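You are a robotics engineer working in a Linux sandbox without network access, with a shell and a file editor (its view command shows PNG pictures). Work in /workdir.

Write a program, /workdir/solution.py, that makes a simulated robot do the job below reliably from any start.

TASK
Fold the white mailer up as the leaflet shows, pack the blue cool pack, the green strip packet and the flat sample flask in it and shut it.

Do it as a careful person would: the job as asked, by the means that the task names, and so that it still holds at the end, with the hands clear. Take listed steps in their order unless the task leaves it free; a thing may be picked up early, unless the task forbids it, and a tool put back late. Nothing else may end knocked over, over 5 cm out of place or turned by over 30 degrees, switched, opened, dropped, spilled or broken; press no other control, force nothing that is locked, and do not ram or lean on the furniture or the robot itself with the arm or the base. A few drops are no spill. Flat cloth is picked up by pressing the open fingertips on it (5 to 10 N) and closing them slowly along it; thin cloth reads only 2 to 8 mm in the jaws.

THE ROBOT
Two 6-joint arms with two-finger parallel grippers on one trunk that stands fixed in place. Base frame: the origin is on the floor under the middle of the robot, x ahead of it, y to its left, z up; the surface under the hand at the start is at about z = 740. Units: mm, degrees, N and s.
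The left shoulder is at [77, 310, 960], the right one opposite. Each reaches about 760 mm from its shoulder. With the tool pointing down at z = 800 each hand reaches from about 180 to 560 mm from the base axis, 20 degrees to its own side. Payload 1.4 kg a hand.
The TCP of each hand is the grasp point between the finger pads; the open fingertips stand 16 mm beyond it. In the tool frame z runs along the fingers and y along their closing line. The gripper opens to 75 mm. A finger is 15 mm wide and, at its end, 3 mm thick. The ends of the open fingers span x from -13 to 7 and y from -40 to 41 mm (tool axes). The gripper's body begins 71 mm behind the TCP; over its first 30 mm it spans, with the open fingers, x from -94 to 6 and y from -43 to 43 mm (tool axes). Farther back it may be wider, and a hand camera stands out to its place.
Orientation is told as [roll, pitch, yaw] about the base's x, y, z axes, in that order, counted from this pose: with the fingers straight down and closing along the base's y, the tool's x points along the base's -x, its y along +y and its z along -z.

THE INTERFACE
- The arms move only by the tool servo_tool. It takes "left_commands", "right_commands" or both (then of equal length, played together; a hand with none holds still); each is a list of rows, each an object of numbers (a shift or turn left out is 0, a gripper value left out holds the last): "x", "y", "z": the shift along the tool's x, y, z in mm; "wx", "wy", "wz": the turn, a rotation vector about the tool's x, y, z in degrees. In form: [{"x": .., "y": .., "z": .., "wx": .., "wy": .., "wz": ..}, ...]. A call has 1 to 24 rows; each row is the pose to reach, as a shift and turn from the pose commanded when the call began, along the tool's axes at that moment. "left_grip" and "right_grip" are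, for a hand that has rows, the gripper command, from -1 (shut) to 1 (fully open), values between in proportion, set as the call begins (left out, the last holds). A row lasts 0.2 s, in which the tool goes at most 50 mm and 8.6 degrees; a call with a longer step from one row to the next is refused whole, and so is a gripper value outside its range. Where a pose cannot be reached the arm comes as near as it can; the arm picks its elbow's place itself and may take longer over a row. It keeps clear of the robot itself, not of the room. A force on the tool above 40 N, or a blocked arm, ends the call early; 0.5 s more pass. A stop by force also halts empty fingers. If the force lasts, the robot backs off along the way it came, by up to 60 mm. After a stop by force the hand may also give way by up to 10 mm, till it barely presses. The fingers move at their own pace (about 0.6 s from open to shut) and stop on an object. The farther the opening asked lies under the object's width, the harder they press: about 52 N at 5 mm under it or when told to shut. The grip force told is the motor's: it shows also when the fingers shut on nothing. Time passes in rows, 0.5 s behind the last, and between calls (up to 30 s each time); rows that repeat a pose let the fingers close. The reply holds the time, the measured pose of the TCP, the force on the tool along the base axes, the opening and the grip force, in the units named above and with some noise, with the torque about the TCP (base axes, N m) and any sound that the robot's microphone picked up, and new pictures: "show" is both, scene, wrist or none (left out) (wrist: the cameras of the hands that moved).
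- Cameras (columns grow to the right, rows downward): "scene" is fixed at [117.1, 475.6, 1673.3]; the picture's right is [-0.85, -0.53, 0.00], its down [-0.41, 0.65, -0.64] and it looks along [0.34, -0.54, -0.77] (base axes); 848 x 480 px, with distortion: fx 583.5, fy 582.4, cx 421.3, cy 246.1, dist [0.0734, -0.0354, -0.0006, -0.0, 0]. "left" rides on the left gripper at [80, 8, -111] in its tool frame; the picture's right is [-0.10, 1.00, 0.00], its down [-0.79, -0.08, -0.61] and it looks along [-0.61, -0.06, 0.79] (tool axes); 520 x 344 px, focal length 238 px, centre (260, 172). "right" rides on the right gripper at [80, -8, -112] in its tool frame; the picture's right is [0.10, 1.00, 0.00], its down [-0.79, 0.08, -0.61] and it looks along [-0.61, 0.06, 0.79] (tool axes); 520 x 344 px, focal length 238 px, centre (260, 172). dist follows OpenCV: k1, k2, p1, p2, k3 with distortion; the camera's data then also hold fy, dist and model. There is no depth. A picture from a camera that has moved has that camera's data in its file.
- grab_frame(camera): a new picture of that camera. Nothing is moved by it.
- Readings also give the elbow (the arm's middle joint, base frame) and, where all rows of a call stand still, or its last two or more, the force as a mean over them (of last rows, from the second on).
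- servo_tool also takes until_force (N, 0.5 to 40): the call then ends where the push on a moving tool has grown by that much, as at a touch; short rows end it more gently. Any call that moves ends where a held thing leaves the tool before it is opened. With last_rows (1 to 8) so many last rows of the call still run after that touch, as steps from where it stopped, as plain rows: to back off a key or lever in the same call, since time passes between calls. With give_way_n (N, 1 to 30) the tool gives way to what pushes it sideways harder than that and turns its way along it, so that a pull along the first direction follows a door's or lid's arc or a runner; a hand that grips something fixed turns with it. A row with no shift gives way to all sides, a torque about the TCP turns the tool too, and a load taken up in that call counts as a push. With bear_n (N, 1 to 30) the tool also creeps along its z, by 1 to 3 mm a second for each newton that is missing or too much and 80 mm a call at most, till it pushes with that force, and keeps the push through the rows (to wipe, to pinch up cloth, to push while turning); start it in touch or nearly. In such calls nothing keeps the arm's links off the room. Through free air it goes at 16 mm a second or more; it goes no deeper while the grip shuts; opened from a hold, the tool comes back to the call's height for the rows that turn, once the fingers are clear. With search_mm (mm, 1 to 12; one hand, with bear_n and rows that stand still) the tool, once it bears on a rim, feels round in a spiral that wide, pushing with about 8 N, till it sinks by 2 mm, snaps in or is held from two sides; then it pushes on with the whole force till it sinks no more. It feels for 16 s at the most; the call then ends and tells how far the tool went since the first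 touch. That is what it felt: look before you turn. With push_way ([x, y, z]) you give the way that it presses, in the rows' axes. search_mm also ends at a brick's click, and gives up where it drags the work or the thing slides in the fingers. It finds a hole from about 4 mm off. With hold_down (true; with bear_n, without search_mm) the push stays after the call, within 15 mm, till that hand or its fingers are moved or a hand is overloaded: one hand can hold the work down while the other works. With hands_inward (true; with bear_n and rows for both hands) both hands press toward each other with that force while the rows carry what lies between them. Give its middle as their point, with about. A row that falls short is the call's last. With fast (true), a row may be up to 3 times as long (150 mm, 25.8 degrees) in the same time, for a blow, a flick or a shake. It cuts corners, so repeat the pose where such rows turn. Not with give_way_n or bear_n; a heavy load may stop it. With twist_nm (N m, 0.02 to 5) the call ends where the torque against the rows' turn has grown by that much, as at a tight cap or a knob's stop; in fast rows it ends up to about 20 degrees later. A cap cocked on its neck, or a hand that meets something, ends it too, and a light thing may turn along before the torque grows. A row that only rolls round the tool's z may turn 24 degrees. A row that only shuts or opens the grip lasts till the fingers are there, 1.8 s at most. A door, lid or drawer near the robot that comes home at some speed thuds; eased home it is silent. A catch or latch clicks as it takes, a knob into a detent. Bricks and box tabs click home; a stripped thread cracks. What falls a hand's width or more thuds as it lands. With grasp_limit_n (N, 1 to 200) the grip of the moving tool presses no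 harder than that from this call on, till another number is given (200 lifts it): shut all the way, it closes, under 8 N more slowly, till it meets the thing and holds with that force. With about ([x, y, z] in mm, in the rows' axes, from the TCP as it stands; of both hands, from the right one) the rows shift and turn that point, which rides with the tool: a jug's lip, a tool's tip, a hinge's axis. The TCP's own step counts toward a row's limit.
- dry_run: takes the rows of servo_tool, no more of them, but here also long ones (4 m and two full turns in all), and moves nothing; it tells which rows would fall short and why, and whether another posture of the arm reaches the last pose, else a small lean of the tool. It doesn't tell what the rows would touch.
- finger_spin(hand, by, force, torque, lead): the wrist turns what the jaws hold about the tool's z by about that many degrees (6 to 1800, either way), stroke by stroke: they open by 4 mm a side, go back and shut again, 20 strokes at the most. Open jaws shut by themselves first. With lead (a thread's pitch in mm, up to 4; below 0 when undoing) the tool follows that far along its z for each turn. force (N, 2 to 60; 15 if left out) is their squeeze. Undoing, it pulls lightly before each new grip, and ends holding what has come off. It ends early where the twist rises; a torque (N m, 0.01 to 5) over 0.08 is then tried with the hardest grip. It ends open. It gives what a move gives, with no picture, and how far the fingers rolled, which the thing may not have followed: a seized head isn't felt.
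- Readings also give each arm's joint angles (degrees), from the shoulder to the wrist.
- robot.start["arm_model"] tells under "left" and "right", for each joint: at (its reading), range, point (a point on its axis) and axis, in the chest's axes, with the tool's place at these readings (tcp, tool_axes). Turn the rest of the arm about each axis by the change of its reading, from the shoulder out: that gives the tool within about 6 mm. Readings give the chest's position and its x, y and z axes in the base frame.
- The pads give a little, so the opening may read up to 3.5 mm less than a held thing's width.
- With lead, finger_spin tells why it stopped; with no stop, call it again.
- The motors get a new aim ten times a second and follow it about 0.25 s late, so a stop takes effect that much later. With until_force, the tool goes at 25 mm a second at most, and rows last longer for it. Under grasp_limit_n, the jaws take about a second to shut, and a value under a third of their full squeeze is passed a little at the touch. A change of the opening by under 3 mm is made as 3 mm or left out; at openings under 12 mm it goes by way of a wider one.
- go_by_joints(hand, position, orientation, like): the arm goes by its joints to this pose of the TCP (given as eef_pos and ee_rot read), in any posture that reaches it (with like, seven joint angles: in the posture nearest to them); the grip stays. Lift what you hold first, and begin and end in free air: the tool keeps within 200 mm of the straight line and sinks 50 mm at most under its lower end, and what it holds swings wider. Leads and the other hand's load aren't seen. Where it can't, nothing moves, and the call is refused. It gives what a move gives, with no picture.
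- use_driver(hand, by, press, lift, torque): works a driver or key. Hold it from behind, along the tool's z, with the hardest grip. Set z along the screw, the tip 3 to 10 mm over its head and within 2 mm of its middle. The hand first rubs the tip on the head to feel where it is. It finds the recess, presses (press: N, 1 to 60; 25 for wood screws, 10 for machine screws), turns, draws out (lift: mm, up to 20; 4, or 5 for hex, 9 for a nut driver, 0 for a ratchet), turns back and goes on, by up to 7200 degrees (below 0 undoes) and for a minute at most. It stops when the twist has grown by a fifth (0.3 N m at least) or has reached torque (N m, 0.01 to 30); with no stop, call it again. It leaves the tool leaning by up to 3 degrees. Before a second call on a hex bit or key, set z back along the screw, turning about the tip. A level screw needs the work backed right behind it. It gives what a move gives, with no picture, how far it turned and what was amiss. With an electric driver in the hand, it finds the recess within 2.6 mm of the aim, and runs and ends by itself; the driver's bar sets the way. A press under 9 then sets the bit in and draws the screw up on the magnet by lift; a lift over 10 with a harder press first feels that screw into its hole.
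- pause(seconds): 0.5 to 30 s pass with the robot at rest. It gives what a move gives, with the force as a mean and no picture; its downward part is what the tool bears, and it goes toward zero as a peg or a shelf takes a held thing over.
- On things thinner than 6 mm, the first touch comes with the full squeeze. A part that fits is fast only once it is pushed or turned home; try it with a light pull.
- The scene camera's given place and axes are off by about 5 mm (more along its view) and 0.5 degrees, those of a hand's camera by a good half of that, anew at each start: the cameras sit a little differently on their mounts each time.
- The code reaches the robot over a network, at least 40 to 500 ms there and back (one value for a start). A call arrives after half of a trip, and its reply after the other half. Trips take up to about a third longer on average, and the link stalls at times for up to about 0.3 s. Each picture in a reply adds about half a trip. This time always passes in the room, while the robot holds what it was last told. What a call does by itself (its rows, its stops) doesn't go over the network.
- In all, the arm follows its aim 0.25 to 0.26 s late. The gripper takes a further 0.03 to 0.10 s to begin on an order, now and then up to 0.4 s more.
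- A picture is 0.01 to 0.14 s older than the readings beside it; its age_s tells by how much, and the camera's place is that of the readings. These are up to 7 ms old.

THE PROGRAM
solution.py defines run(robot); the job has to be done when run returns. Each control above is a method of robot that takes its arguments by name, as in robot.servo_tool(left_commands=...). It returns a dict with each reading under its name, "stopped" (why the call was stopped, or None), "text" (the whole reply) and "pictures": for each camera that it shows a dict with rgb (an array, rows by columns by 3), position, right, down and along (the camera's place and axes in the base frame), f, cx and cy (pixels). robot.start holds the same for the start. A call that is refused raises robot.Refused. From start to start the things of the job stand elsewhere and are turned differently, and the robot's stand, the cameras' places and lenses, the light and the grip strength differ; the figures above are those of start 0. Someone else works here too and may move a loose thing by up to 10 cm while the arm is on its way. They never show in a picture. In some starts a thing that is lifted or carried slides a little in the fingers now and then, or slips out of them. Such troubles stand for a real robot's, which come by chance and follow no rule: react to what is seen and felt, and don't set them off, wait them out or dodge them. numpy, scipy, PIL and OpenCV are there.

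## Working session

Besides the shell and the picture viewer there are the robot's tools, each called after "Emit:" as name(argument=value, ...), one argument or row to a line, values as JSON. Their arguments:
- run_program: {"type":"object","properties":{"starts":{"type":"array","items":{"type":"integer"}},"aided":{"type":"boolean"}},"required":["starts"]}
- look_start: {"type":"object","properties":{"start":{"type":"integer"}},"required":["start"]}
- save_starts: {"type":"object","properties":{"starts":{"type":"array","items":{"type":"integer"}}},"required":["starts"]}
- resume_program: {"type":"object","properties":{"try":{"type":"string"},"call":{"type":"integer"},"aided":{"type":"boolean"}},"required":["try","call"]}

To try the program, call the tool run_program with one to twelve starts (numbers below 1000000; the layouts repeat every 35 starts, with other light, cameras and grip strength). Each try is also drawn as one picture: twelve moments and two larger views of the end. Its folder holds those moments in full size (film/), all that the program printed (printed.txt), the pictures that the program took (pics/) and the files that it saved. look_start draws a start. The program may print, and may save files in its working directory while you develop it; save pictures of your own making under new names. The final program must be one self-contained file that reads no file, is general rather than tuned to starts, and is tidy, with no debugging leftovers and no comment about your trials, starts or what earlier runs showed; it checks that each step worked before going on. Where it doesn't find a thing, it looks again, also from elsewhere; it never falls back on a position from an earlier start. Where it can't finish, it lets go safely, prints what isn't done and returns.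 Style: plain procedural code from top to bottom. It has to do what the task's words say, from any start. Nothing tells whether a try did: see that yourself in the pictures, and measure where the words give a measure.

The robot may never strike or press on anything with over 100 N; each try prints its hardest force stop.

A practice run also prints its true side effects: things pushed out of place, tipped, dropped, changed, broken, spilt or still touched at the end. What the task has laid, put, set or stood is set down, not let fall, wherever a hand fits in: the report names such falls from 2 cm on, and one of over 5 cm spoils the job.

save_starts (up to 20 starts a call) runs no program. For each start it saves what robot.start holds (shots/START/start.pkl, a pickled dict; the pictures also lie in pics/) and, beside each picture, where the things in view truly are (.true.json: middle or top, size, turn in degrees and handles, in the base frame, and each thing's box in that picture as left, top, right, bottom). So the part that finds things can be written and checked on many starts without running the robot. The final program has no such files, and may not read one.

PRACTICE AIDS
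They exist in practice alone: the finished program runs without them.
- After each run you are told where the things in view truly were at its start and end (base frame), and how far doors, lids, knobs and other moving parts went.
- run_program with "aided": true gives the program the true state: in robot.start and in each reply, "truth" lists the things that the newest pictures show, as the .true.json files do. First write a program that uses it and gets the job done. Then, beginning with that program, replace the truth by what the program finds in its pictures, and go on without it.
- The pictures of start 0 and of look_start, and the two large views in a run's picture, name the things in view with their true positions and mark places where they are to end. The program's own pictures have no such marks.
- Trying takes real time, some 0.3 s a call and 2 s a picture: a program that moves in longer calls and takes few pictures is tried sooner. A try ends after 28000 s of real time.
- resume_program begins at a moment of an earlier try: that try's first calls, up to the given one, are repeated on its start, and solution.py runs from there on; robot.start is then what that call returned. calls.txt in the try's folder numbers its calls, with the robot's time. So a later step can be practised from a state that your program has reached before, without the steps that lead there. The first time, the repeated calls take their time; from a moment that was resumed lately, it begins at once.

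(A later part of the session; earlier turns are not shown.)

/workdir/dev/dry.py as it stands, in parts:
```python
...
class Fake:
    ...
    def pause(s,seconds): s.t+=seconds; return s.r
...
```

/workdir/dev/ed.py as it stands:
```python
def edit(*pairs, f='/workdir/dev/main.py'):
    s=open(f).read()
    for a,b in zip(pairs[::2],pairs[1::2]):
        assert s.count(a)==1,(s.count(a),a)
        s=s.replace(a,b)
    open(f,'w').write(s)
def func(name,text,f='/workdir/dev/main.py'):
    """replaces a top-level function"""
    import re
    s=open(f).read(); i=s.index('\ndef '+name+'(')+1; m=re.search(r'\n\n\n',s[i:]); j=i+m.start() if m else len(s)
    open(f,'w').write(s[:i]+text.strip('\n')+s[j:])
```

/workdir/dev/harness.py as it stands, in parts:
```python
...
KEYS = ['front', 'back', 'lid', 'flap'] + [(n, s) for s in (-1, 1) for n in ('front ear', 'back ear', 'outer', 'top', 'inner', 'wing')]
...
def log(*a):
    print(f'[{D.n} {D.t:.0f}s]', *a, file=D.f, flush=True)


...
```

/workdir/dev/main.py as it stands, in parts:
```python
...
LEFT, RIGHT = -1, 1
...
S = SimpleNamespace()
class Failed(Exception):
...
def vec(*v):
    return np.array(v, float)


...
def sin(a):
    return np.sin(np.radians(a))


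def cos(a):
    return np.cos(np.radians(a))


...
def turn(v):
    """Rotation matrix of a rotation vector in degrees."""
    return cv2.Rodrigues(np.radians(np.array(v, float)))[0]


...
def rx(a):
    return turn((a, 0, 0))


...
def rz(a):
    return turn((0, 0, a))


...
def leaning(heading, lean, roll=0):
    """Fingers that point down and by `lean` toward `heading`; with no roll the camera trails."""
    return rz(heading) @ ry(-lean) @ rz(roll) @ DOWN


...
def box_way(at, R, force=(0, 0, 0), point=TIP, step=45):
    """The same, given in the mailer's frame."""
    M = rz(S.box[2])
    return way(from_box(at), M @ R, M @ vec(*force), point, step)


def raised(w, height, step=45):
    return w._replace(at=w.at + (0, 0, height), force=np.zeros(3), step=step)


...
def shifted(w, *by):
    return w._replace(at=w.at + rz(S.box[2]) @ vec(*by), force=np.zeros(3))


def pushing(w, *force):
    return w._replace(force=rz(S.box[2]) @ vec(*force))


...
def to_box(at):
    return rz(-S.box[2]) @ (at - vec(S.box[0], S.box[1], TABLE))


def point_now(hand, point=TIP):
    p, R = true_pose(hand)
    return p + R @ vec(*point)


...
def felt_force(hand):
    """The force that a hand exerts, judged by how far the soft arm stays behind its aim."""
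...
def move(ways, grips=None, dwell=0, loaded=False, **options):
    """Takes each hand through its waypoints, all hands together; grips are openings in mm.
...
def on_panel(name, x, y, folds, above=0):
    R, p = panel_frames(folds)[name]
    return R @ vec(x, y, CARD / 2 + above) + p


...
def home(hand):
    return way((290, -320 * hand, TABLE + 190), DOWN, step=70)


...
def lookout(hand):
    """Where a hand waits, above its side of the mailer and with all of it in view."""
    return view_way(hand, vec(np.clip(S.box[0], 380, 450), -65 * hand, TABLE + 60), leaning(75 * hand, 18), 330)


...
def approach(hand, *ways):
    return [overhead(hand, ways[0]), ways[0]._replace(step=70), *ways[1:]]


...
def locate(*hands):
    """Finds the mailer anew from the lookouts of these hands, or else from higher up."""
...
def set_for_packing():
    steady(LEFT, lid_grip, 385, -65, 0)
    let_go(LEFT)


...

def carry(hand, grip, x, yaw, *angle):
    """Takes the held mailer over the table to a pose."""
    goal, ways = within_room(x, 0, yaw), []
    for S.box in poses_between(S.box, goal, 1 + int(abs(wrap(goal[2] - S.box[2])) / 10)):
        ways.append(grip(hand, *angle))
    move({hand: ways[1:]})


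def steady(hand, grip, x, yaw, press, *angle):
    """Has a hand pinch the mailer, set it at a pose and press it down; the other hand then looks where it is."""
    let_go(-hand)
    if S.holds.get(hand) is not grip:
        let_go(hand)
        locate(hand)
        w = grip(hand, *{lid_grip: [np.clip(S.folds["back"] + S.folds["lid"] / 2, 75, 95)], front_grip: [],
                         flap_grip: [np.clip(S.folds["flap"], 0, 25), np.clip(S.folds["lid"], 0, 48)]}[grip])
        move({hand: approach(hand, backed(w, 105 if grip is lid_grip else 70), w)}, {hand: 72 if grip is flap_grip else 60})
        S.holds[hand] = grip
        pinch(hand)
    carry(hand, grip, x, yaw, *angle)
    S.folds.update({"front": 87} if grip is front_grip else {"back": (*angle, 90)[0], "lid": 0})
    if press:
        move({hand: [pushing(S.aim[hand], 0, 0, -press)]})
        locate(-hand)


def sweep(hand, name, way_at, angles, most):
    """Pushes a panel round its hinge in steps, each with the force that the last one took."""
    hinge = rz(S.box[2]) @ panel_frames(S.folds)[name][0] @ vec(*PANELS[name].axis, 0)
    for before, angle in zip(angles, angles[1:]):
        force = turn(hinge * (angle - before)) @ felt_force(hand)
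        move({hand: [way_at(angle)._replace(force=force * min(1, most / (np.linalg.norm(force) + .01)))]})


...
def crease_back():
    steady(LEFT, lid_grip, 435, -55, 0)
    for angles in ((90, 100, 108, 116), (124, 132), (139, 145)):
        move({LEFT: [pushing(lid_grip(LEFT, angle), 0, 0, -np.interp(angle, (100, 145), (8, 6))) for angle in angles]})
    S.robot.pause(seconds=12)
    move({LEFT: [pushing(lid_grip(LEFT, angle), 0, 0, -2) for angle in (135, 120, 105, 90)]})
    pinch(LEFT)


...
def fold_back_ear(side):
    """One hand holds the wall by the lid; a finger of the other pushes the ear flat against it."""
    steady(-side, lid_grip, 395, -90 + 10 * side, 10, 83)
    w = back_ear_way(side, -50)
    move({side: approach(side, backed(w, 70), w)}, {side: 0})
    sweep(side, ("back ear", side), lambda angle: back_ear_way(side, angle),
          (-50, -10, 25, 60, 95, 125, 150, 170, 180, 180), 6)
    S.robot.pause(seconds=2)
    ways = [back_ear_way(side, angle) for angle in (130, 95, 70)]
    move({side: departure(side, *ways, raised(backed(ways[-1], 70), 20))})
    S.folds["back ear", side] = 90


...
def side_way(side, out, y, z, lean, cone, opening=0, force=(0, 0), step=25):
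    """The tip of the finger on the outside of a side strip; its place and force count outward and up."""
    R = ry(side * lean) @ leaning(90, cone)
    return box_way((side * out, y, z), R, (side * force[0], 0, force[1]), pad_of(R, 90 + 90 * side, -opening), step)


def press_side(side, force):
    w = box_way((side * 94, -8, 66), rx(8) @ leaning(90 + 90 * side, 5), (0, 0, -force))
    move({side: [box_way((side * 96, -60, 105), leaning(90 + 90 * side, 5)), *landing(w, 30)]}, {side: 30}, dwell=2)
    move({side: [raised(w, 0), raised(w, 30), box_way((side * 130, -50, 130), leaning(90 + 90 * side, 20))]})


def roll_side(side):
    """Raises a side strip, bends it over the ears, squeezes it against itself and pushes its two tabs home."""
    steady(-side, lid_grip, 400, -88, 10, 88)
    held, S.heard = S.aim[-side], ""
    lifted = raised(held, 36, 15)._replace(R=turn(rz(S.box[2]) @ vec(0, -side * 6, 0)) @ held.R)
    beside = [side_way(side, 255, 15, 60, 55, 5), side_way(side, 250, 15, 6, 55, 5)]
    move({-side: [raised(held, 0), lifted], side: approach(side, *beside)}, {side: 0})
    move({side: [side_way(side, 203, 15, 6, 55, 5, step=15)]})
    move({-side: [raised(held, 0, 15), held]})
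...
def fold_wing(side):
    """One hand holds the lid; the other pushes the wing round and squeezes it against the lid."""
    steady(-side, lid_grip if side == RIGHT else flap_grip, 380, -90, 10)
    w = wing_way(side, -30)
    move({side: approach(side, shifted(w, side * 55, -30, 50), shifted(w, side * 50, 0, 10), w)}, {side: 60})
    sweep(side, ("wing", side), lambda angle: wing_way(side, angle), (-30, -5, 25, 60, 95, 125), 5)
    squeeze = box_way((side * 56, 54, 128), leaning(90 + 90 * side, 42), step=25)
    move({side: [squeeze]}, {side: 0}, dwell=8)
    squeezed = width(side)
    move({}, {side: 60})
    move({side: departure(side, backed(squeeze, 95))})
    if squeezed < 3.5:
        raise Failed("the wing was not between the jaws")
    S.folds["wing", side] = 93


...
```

```bash
cd /workdir/dev
cat > sr.py <<'E'
# compact view of side rolls: RUN_startS lo hi
import sys,re,glob
f=glob.glob(f'/workdir/runs/{sys.argv[1]}/log.txt')[0]; lo,hi=int(sys.argv[2]),int(sys.argv[3]); keys=sys.argv[4].split(',')
for l in open(f):
    m=re.match(r'\[(\d+) ',l)
    if not m or not lo<=int(m.group(1))<=hi: continue
    l=re.sub(r'\[ +','[',re.sub(r' +',' ',l.rstrip()))
    if '| box' in l:
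        a,b=l.split('| box'); now=dict(re.findall(r'(\w+)=(-?\d+)',b)); a=re.sub(r'^\[(\d+) \d+s\]',r'\1',a).replace('aim','').replace(' tip','>')
        print(a+'|'+re.match(r'( -?\d+){3}( tilt\d+)?',b).group(0),' '.join(now.get(k,'0') for k in keys),*re.findall(r'click|STOP.{40}',b))
    else: print(l[:150])
E
for s in 35 38 49 50 62; do grep -E "STEP 1[345]|FAILED" ../runs/059_start$s/log.txt | cut -c1-40 | tr '\n' ' '; echo; done
```

```text
[267 412s] STEP 13 fold the left back ea [298 456s] STEP 14 roll the left side wa [331 502s] FAILED <run_path>.Failed: the [370 557s] FAILED <run_path>.Failed: the [404 600s] FAILED <run_path>.Failed: sto [412 609s] STEP 15 roll the right side w 
[235 326s] STEP 13 fold the left back ea [264 362s] FAILED <run_path>.Failed: the [303 413s] FAILED <run_path>.Failed: the [341 458s] FAILED <run_path>.Failed: the [349 466s] STEP 14 roll the left side wa 
[56 68s] FAILED <run_path>.Failed: stopp [240 328s] STEP 13 fold the left back ea [270 366s] FAILED <run_path>.Failed: the [310 413s] FAILED <run_path>.Failed: the [321 428s] FAILED <run_path>.Failed: the [329 438s] STEP 14 roll the left side wa 
[263 431s] STEP 13 fold the left back ea [292 473s] STEP 14 roll the left side wa [325 522s] FAILED <run_path>.Failed: the [338 542s] FAILED <run_path>.Failed: the [351 561s] FAILED <run_path>.Failed: the [359 570s] STEP 15 roll the right side w 
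[229 329s] STEP 13 fold the left back ea [257 366s] FAILED <run_path>.Failed: the [295 414s] FAILED <run_path>.Failed: the [306 428s] FAILED <run_path>.Failed: the [314 438s] STEP 14 roll the left side wa 
```

```bash
cd /workdir/dev; echo "F B Lid fe be O T I W"; python sr.py 059_start38 237 262 F,B,Lid,lfe,lbe,lO,lT,lI,lW; python sr.py 059_start62 239 254 F,B,Lid,lfe,lbe,lO,lT,lI,lW;  python sr.py 059_start49 250 267 F,B,Lid,lfe,lbe,lO,lT,lI,lW
```

```text
F B Lid fe be O T I W
237 R [50 59 147]>[52 60 140] f[0 -1 -9] w2 | 394 7 -87 86 76 12 89 100 0 0 0 0
238 L [-145 -25 237]>[-147 -26 237] f[0 0 0] w75 | 394 7 -87 86 76 13 89 100 0 0 0 0
[239 329s] FIT L 0.95 142 dbox [-11 5 -1] err [-5 -2 -2] dtcp [0 0 0] front=86/85.7 back=78/75.6 lid=11/12.7
240 L [-250 15 6]>[-249 14 5] f[0 0 0] w0 R [54 70 183]>[57 70 174] f[0 0 2] w2 | 396 20 -87 tilt11 86 71 7 89 100 0 0 0 0
241 L [-203 15 6]>[-204 15 4] f[0 0 0] w0 | 396 18 -87 tilt11 86 71 7 89 100 0 0 0 0
242 R [54 70 147]>[59 72 138] f[0 -1 -8] w2 | 390 3 -87 tilt4 86 74 19 89 100 8 4 4 0
243 L [-193 11 34]>[-195 14 32] f[0 0 1] w0 | 389 3 -87 tilt2 86 70 20 89 100 17 9 8 0
244 L [-172 6 71]>[-173 6 70] f[1 0 1] w0 | 389 3 -87 86 68 20 89 100 38 8 7 0
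245 L [-136 1 94]>[-135 -1 94] f[1 0 0] w0 | 389 3 -87 86 68 21 89 100 62 7 6 0
246 L [-97 -4 100]>[-96 -6 99] f[1 0 0] w0 | 389 3 -87 86 68 21 89 100 86 6 5 0
247 L [-118 -4 80]>[-117 -5 81] f[1 0 0] w66 R [50 49 147]>[59 51 140] f[-1 -2 -9] w2 | 387 4 -88 86 79 14 89 100 89 5 5 0
248 L [-99 -4 81]>[-101 -3 79] f[1 0 0] w65 | 387 4 -88 86 79 14 96 100 91 14 12 0
249 L [-87 -4 72]>[-88 -4 72] f[1 0 -1] w65 | 387 4 -88 85 79 14 104 100 91 32 13 0
250 L [-81 -4 63]>[-81 -3 62] f[0 0 0] w66 | 387 4 -88 85 79 14 104 100 91 55 13 0
251 L [-80 -4 49]>[-79 -3 53] f[1 0 -2] w66 | 387 4 -88 85 79 14 104 100 91 73 14 0
252 L [-84 -4 37]>[-79 -1 42] f[0 0 -3] w66 | 387 4 -88 85 79 14 103 100 91 74 34 0
253 L [-84 0 34]>[-84 -2 32] f[-1 0 -2] w45 | 386 5 -88 85 79 14 90 94 90 69 75 0
254 L [-90 0 26]>[-88 -2 25] f[-1 0 -3] w32 | 386 6 -88 85 79 14 89 89 89 67 93 0
255 L [-94 0 18]>[-89 0 22] f[0 1 -2] w26 | 385 7 -88 85 79 14 89 89 89 65 100 0
256 L [-96 0 17]>[-90 1 23] f[0 1 -3] w19 | 387 7 -88 85 80 13 90 90 90 55 117 0 STOP stopped in row 4 (left hand): the held 
257 L [-96 0 17]>[-94 2 22] f[0 1 -2] w12 R [50 49 147]>[56 49 139] f[-1 -2 -9] w2 | 387 7 -88 85 80 13 90 90 90 59 120 0
258 L [-96 0 17]>[-94 2 20] f[0 0 -6] w12 | 387 7 -88 85 80 13 90 90 90 60 119 0
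259 L [-98 0 7]>[-96 1 6] f[0 -1 -11] w12 | 387 8 -88 85 80 13 90 90 90 61 119 0
260 L [-96 0 16]>[-96 -2 11] f[-1 -1 2] w30 | 386 9 -88 85 81 12 90 90 90 59 113 0
261 L [-96 -65 105]>[-97 -66 103] f[0 0 0] w30 | 385 9 -88 85 81 12 89 87 51 37 68 0
262 L [-94 -8 66]>[-96 -12 65] f[0 1 -18] w30 | 385 9 -88 85 81 12 89 90 50 39 79 0
239 L [-136 1 94]>[-134 -1 94] f[1 -1 1] w0 | 389 -13 -90 84 73 14 90 81 65 7 6 0
240 L [-97 -4 100]>[-95 -4 101] f[0 -1 1] w0 | 389 -13 -90 84 73 15 90 89 88 6 5 0
241 L [-118 -4 80]>[-117 -5 81] f[0 0 1] w66 R [50 49 147]>[56 57 142] f[0 -3 -8] w2 | 389 -13 -90 84 80 13 90 90 90 6 5 0
242 L [-99 -4 81]>[-101 -2 79] f[1 -1 1] w66 | 389 -13 -90 84 80 13 96 93 91 17 13 0
243 L [-87 -4 72]>[-86 -2 73] f[1 -1 0] w66 | 389 -13 -90 84 80 13 103 97 91 37 13 0
244 L [-81 -4 63]>[-79 -3 66] f[1 -1 0] w66 | 389 -13 -90 84 80 13 103 97 91 56 12 0
245 L [-80 -4 49]>[-77 -3 54] f[2 0 -2] w66 | 389 -13 -90 84 80 13 102 97 91 72 16 0
246 L [-84 -4 37]>[-82 -3 41] f[1 0 -4] w66 | 389 -13 -90 84 80 13 96 96 91 75 39 0
247 L [-84 0 34]>[-87 -5 30] f[-1 0 -3] w45 | 389 -13 -90 84 80 13 90 89 88 76 73 0
248 L [-90 0 26]>[-89 -3 22] f[-2 0 -1] w32 | 389 -12 -91 84 81 13 90 89 89 74 89 0
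249 L [-94 0 18]>[-92 1 20] f[0 0 -1] w18 | 389 -12 -91 84 81 12 91 92 90 69 106 0
250 L [-96 0 17]>[-95 3 20] f[0 0 -1] w14 | 389 -11 -91 84 81 12 90 90 90 67 113 0
251 L [-96 0 17]>[-93 1 16] f[0 0 -4] w12 | 389 -11 -91 84 81 12 90 90 90 67 113 0
252 L [-98 0 7]>[-94 0 5] f[-1 0 -11] w12 | 389 -11 -91 84 82 12 90 90 90 67 113 0
253 L [-96 0 16]>[-95 -1 11] f[-1 -1 2] w30 | 389 -11 -91 84 82 12 90 89 90 65 107 0
254 L [-96 -65 105]>[-97 -65 104] f[0 0 1] w30 | 389 -11 -91 84 82 12 89 81 51 40 65 0
250 L [-136 1 94]>[-136 -3 94] f[2 0 0] w0 | 377 4 -87 85 70 20 89 80 64 7 6 0
251 L [-97 -4 100]>[-95 -4 100] f[1 0 0] w0 | 377 4 -87 85 70 20 89 89 89 6 5 0
252 L [-118 -4 80]>[-118 -3 80] f[1 0 0] w66 R [50 49 147]>[49 58 147] f[1 -3 -9] w2 | 377 4 -87 85 74 22 90 90 90 6 5 0
253 L [-99 -4 81]>[-104 -3 76] f[2 0 0] w66 | 377 4 -87 85 74 22 99 92 91 17 13 0
254 L [-87 -4 72]>[-92 -3 69] f[4 0 -1] w66 | 377 4 -87 85 74 22 106 95 91 35 13 0
255 L [-81 -4 63]>[-80 -4 61] f[2 0 -1] w66 | 377 4 -87 85 74 22 106 99 91 58 13 0
256 L [-80 -4 49]>[-76 -7 51] f[2 0 -3] w66 | 377 4 -87 85 74 22 98 99 91 63 30 0
257 L [-84 -4 37]>[-84 -7 36] f[0 1 -3] w66 | 377 4 -87 85 74 22 95 97 91 60 60 0
258 L [-84 0 34]>[-84 -3 31] f[-1 0 -2] w45 | 377 5 -87 85 74 22 89 89 88 54 88 0
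259 L [-90 0 26]>[-82 -3 29] f[-2 1 -5] w31 | 377 7 -88 85 74 21 89 89 89 48 104 0 STOP stopped in row 2 (left hand): the held 
260 L [-90 0 26]>[-84 -2 28] f[-2 1 -4] w31 R [50 49 147]>[48 56 147] f[1 -3 -9] w2 | 378 7 -88 85 74 22 89 89 89 46 106 0
261 L [-94 0 18]>[-86 -1 27] f[0 3 -5] w26 | 378 7 -88 85 74 21 90 90 90 46 113 0 STOP stopped in row 1 (left hand): the held 
262 L [-94 0 18]>[-87 0 27] f[0 2 -4] w25 R [50 49 147]>[50 57 147] f[1 -3 -9] w2 | 378 7 -88 85 74 22 90 90 90 46 115 0
263 L [-96 0 17]>[-92 2 27] f[0 2 -4] w15 | 379 7 -89 85 75 21 90 90 90 50 124 0
264 L [-96 0 17]>[-92 3 26] f[0 1 -9] w20 | 379 7 -89 85 76 20 90 90 90 46 121 0
265 L [-98 0 7]>[-88 4 9] f[-1 -1 -11] w30 | 379 7 -89 85 76 19 90 89 90 39 119 0
266 L [-96 0 16]>[-85 1 13] f[-2 -1 3] w30 | 374 9 -89 tilt1 85 77 19 90 90 90 38 120 0
267 L [-96 -65 105]>[-97 -62 101] f[0 -2 3] w30 | 346 13 -87 tilt4 85 77 31 89 80 51 30 71 0
```

```bash
cd /workdir/dev; python sr.py 059_start35 304 329 F,B,Lid,rfe,rbe,rO,rT,rI,rW; python sr.py 059_start50 298 312 F,B,Lid,rfe,rbe,rO,rT,rI,rW
```

```text
304 L [-50 59 147]>[-50 57 149] f[0 1 -1] w2 | 389 6 -89 tilt3 88 88 3 90 100 0 0 0 0
305 L [-50 59 147]>[-49 57 149] f[0 0 0] w2 | 400 2 -88 tilt4 88 88 4 90 100 0 0 0 0
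306 L [-50 59 147]>[-50 59 146] f[0 0 -10] w2 | 400 2 -88 tilt7 88 88 7 90 100 0 0 0 0
[307 468s] FIT R 0.94 193 dbox [-6 -7 -1] err [-6 -9 -1] dtcp [0 0 0] lid=-2/7.0
308 L [-57 65 183]>[-60 65 177] f[0 0 1] w2 R [250 15 6]>[254 11 4] f[-1 1 0] w0 | 402 -6 -87 tilt7 88 88 4 90 100 0 0 0 0
309 R [203 15 6]>[205 10 4] f[-1 1 0] w0 | 402 -6 -87 tilt7 88 88 4 90 100 0 0 0 0
310 L [-57 65 147]>[-59 67 145] f[0 0 -9] w2 | 402 6 -87 tilt10 88 88 11 90 100 4 3 3 0
311 R [193 11 34]>[198 16 31] f[-2 0 0] w0 | 402 6 -88 tilt11 88 88 12 90 100 12 8 7 0
312 R [172 6 71]>[172 5 67] f[-1 0 1] w0 | 402 6 -88 tilt11 88 88 12 90 100 29 10 9 0
313 R [136 1 94]>[137 -1 91] f[-2 0 0] w0 | 402 6 -88 tilt11 88 88 12 90 100 58 6 4 0
314 R [97 -4 100]>[113 -5 88] f[-6 1 0] w0 | 401 7 -89 tilt14 88 88 15 90 100 74 -6 -7 -3
315 L [-50 49 147]>[-63 55 144] f[2 -2 -10] w2 R [118 -4 80]>[130 -12 68] f[-9 2 1] w66 | 394 13 -90 tilt18 88 88 21 90 100 74 -6 -7 -13
316 R [99 -4 81]>[119 -1 68] f[-11 1 -1] w66 | 395 18 -89 tilt23 88 88 27 90 100 78 -9 -9 -20
317 R [87 -4 72]>[106 3 61] f[-10 0 -1] w66 | 394 20 -89 tilt24 88 88 30 90 100 88 -16 -14 -28
318 R [81 -4 63]>[102 -4 57] f[-13 2 -6] w66 | 392 21 -89 tilt17 88 88 25 114 110 91 -13 -10 -26
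319 R [80 -4 49]>[107 -15 32] f[-11 3 -6] w66 | 389 21 -89 tilt1 88 88 10 113 101 91 -3 0 -10
320 R [84 -4 37]>[110 -12 24] f[-9 3 -6] w66 | 389 21 -89 88 88 9 112 101 91 4 5 -10
321 R [84 0 34]>[113 -13 24] f[-4 3 -6] w45 | 389 21 -89 88 88 9 109 101 91 15 7 -10
322 R [90 0 26]>[125 -17 13] f[-4 2 -5] w32 | 389 20 -88 88 88 8 107 101 91 5 0 -10
323 R [94 0 18]>[130 -17 16] f[-6 4 -6] w25 | 390 19 -88 88 88 8 110 101 91 12 6 -10
324 R [96 0 17]>[126 -15 16] f[-4 4 -5] w13 | 390 19 -88 tilt1 88 88 8 110 101 91 16 8 -10
325 R [96 0 17]>[125 -17 12] f[-4 3 -9] w1 | 390 19 -88 88 88 8 110 101 91 19 8 -10
326 R [98 0 7]>[129 -21 3] f[-4 5 -18] w0 | 390 19 -88 88 88 8 111 101 91 18 2 -10
327 R [96 0 16]>[136 -19 8] f[-7 4 -6] w29 | 390 14 -88 tilt4 88 88 11 90 101 88 9 3 -10
328 R [96 -65 105]>[98 -68 103] f[0 0 0] w30 | 389 14 -88 tilt7 88 88 14 90 101 52 7 0 -11
329 R [94 -8 66]>[93 -16 50] f[1 0 -13] w30 | 389 13 -88 tilt7 91 88 17 112 101 50 7 0 -11
298 L [-50 59 147]>[-48 60 149] f[0 0 0] w2 | 389 -3 -90 tilt5 88 87 6 90 101 0 0 0 0
299 L [-50 59 147]>[-47 57 150] f[0 0 0] w2 | 395 -3 -90 tilt5 88 87 7 90 101 0 0 0 0
300 L [-50 59 147]>[-48 60 146] f[-1 0 -9] w2 | 396 -3 -90 tilt10 88 87 12 90 101 0 0 0 0
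[301 485s] FIT R 0.93 127 dbox [-4 -3 0] err [0 0 2] dtcp [0 0 0] lid=-3/14.3
302 L [-53 63 183]>[-54 62 180] f[0 0 1] w2 R [250 15 6]>[248 15 7] f[1 0 0] w0 | 397 -12 -89 tilt7 88 87 7 90 101 0 0 0 0
303 R [203 15 6]>[202 14 3] f[1 0 1] w0 | 397 -12 -89 tilt7 88 87 7 90 101 0 0 0 0
304 L [-53 63 147]>[-55 66 146] f[0 0 -10] w2 | 398 0 -89 tilt10 88 87 12 90 101 8 5 4 0
305 R [193 11 34]>[196 14 33] f[0 -1 1] w0 | 399 0 -89 tilt10 88 87 13 90 101 15 9 8 0
306 R [172 6 71]>[171 2 71] f[-1 0 1] w0 | 398 0 -89 tilt12 88 87 14 90 101 36 8 6 0
307 R [136 1 94]>[137 2 93] f[-1 0 1] w0 | 398 0 -89 tilt12 88 87 15 90 101 61 6 5 0
308 R [97 -4 100]>[113 -2 87] f[-5 0 1] w0 | 398 4 -90 tilt17 88 87 19 90 101 75 -7 -9 -5
309 L [-50 49 147]>[-66 40 127] f[2 -1 -8] w2 R [118 -4 80]>[120 -5 73] f[-4 -1 3] w66 | 357 11 -88 tilt46 88 87 47 90 101 82 -10 -13 -29
310 R [99 -4 81]>[101 -10 73] f[-5 -1 3] w65 | 345 18 -88 tilt53 88 87 52 90 101 90 -13 -20 -42
311 R [87 -4 72]>[92 -3 71] f[-7 -1 1] w65 | 343 27 -87 tilt61 88 87 60 94 101 90 -12 -18 -47
312 R [81 -4 63]>[84 5 67] f[-8 -2 -1] w65 | 342 35 -86 tilt73 88 87 71 100 101 91 -12 -17 -50
```

```bash
cd /workdir/dev
grep -E "STEP (8|9|1[0-3]) " ../runs/059_start38/log.txt | cut -c1-12,50-150; n=$(grep "STEP 9 " ../runs/059_start38/log.txt | sed 's/\[\([0-9]*\).*/\1/'); python sr.py 059_start38 $((n-8)) $n F,B,Lid;  python sr.py 059_start38 235 236 F,B,Lid; for s in 35 36 37 40 42 49 50 61 62; do grep -E "STEP 13 " ../runs/059_start$s/log.txt | grep -oE " (B|Lid)=[-0-9]*" | tr -d '\n'; echo -n ";"; done
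```

```text
[151 215s] Ss box 375 1 -22 F=86 B=86 Lid=8 lfe=-8 rfe=-7
[159 236s] S7s box 404 2 -53 F=86 B=85 Lid=6 lfe=-8 rfe=-7
[176 257s] Sl 687s box 397 3 -78 tilt2 F=86 B=69 Lid=17 lfe=-8 rfe=-7 rbe=100
[195 279s] Sl 761s box 408 4 -88 F=84 B=71 Lid=8 lfe=89 rfe=-7 rbe=100
[213 299s] Sal 832s box 405 2 -88 F=86 B=71 Lid=8 lfe=89 rfe=89 rbe=100
[235 326s] S 922s box 392 8 -99 F=86 B=70 Lid=15 lfe=89 lbe=100 rfe=89 rbe=100
[151 215s] STEP 8 raise the back wall ok real 517s box 375 1 -22 F=86 B=86 Lid=8 lfe=-8 rfe=-7
152 L [-50 54 147]>[-47 53 151] f[0 0 -1] w2 | 391 -7 -54 tilt2 86 80 8
153 L [-50 -10 133]>[-49 -7 138] f[1 0 -9] w2 | 389 -6 -54 86 96 22
154 L [-50 -44 110]>[-47 -44 116] f[1 1 -8] w2 | 398 -4 -55 86 123 12
155 L [-50 -66 85]>[-45 -67 91] f[0 0 -7] w2 | 403 -1 -54 86 137 11
157 L [-50 54 147]>[-47 58 150] f[-1 -1 -2] w2 | 404 2 -53 86 85 6
158 L [-50 54 147]>[-47 59 150] f[-1 -1 -2] w2 | 404 2 -53 86 85 6
[159 236s] STEP 9 crease the back wall ok real 597s box 404 2 -53 F=86 B=85 Lid=6 lfe=-8 rfe=-7
[235 326s] STEP 13 fold the left back ear ok real 922s box 392 8 -99 F=86 B=70 Lid=15 lfe=89 lbe=100 rfe=89 rbe=100
236 R [50 59 147]>[51 59 148] f[0 0 0] w2 | 397 8 -87 tilt3 86 78 8
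 B=73 Lid=10; B=76 Lid=9; B=72 Lid=12; B=81 Lid=4; B=76 Lid=7; B=67 Lid=24; B=69 Lid=19; B=81 Lid=4; B=68 Lid=20;
```

```bash
cd /workdir/dev; python - <<'E'
from ed import *
func('lid_grip','''
def lid_grip(hand, angle=90, lid=0):
    at = on_panel("lid", hand * 50, 200, {"back": angle, "lid": lid})
    return box_way(at, rx(angle + lid - 90) @ leaning(90 + 90 * hand, 45), step=35)


def lid_prop(hand, angle, lid, forward, press):
    """The hand that pinches the lid sets the back wall's angle and the lid's. The two would buckle under a push
    straight down, so it bears forward too."""
    w = shifted(lid_grip(hand, angle, lid), to_box(S.aim[hand].at)[0] - hand * 50, 0, 0)
    return pushing(w, 0, -forward, -press)
''')
edit('''    if press:
        move({hand: [pushing(S.aim[hand], 0, 0, -press)]})
        locate(-hand)
''','''    if press:
        move({hand: [pushing(S.aim[hand], 0, 0, -press)]})
        locate(-hand)


def hold_lid(hand, x, yaw, angle, lid, forward):
    steady(hand, lid_grip, x, yaw, 3)
    move({hand: [lid_prop(hand, angle, lid, forward, 10)]})
    S.folds.update(back=angle, lid=lid)
''',
'''def steady(hand, grip, x, yaw, press, *angle):''','''def steady(hand, grip, x, yaw, press):''',
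'''    carry(hand, grip, x, yaw, *angle)
    S.folds.update({"front": 87} if grip is front_grip else {"back": (*angle, 90)[0], "lid": 0})''','''    carry(hand, grip, x, yaw)
    S.folds.update({"front": 87} if grip is front_grip else {"back": 88, "lid": 2})''',
'''    steady(LEFT, lid_grip, 435, -55, 0)
    for angles in ((90, 100, 108, 116), (124, 132), (139, 145)):
        move({LEFT: [pushing(lid_grip(LEFT, angle), 0, 0, -np.interp(angle, (100, 145), (8, 6))) for angle in angles]})
    S.robot.pause(seconds=12)
''','''    hold_lid(LEFT, 435, -55, 92, 0, 2)
    for angles in ((102, 113), (124, 135), (143, 149)):
        move({LEFT: [lid_prop(LEFT, angle, -4, np.interp(angle, (102, 135), (3, 0)), 9.7) for angle in angles]})
    S.robot.pause(seconds=14)
''',
'''    steady(-side, lid_grip, 395, -90 + 10 * side, 10, 83)''','''    hold_lid(-side, 395, -90 + 10 * side, 81, 2, 1.5)''',
'''    steady(-side, lid_grip if side == RIGHT else flap_grip, 380, -90, 10)
''','''    if side == RIGHT:
        hold_lid(LEFT, 380, -90, 90, 0, 1)
    else:
        steady(RIGHT, flap_grip, 380, -90, 10)
''')
func('roll_side','''
def strip_way(side, angle):
    out, z = 98 + 100 * cos(angle) + 4 * sin(angle), 100 * sin(angle)
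    return side_way(side, out, 15 - angle / 5, z, 55 - angle / 12, 5 + angle / 5)


def raise_strip(side):
    """One hand lifts the mailer by its lid; the other slips a finger under the side strip and stands it up."""
    hold_lid(-side, 400, -88, 90, -5, 2.5)
    held = S.aim[-side]
    lifted = raised(held, 36, 15)._replace(R=turn(rz(S.box[2]) @ vec(0, -side * 6, 0)) @ held.R)
    beside = [side_way(side, 255, 15, 60, 55, 5), side_way(side, 250, 15, 6, 55, 5)]
    move({-side: [raised(held, 0), lifted], side: approach(side, *beside)}, {side: 0})
    move({side: [side_way(side, 203, 15, 6, 55, 5, step=15)]})
    move({-side: [raised(held, 0, 15), pushing(held, 0, -.5, -5), held]})
    sweep(side, ("outer", side), lambda angle: strip_way(side, angle), (3, 20, 45), 6)
    for lid in (-12, -20, -20):
        sweep(side, ("outer", side), lambda angle: strip_way(side, angle), (45, 70, 93), 4)
        if side * to_box(point_now(side))[0] < 108:
            return
        move({side: [strip_way(side, 50)], -side: [lid_prop(-side, 88, lid, 2.5, 8)]})
    raise Failed("the side strip catches on the wing")


def over_way(side, angle):
    """The open jaws astride the upright strip, the outer one bending its upper part inward."""
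    return side_way(side, 93 - 42 * sin(angle), -4, 66 + 42 * cos(angle),
                    np.interp(angle, (45, 115), (45, 22)), np.interp(angle, (5, 90), (25, 33)), 66)


def roll_side(side):
    """Raises a side strip, bends it over the ears, squeezes it against itself and pushes its two tabs home."""
    raise_strip(side)
    S.heard = ""
    move({side: [side_way(side, 95, -4, 103, 45, 25, 66)._replace(force=felt_force(side))]}, {side: 66}, dwell=1)
    sweep(side, ("outer", side), lambda angle: over_way(side, angle), (5, 25, 45), 7)
    if not S.folds["inner", -side]:
        move({-side: [lid_prop(-side, 96, -2, 3, 8)]})
    sweep(side, ("outer", side), lambda angle: over_way(side, angle), (45, 65, 90, 112), 7)
    for out, z, lean, opening in ((62, 38, 10, 45), (74, 26, 0, 32)):
        move({side: [side_way(side, out, 0, z, lean, 35, opening, (1, -3))]}, {side: opening})
    move({side: [side_way(side, 80, 0, 16, -7, 35, 28)]}, {side: 26})
    move({side: [side_way(side, 89, 0, 16, -7, 35, 15)]}, {side: 13}, dwell=3)
    move({side: [side_way(side, 89, 0, 16, -7, 35, 15, (0, -5))]}, {side: 0}, grasp_limit_n=7, dwell=1)
    move({side: [side_way(side, 90, 0, 6, -7, 35, 17, (0, -12), 10)]}, dwell=1)
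    move({side: [side_way(side, 82, 0, 16, 0, 35, 28)], -side: [lid_prop(-side, 90, -2, 1.5, 8)]}, {side: 30},
         grasp_limit_n=200)
    move({side: [side_way(side, 82, y, z, 0, 35, 28, step=45) for y, z in ((0, 95), (-65, 105))]})
    press_side(side, 18)
    move({side: [lookout(side)]})
    if S.heard.count("click") < 2:
        raise Failed("the side wall's tabs did not click home")
    S.folds.update({(name, side): 90 for name in ("outer", "top", "inner")}, front=90, back=90)
''')
E
for s in 36 37 40 42 61; do grep -E "STEP 2[12]|FAILED" ../runs/059_start$s/log.txt | cut -c1-12 | tr '\n' ' '; echo; done
```

```text
[361 484s] S [410 541s] S 
[98 120s] FA [295 392s] F [410 544s] S [458 599s] F [470 614s] F [501 654s] F [509 662s] S 
[369 486s] S [416 540s] F [428 553s] F [441 567s] F [449 574s] S 
[388 717s] S [437 800s] F [449 822s] F [462 842s] F [470 854s] S 
[376 592s] S [417 651s] F [424 661s] F [436 676s] F [444 686s] S 
```

```bash
cd /workdir; wc -l dev/main.py
```

```text
1540 dev/main.py
```

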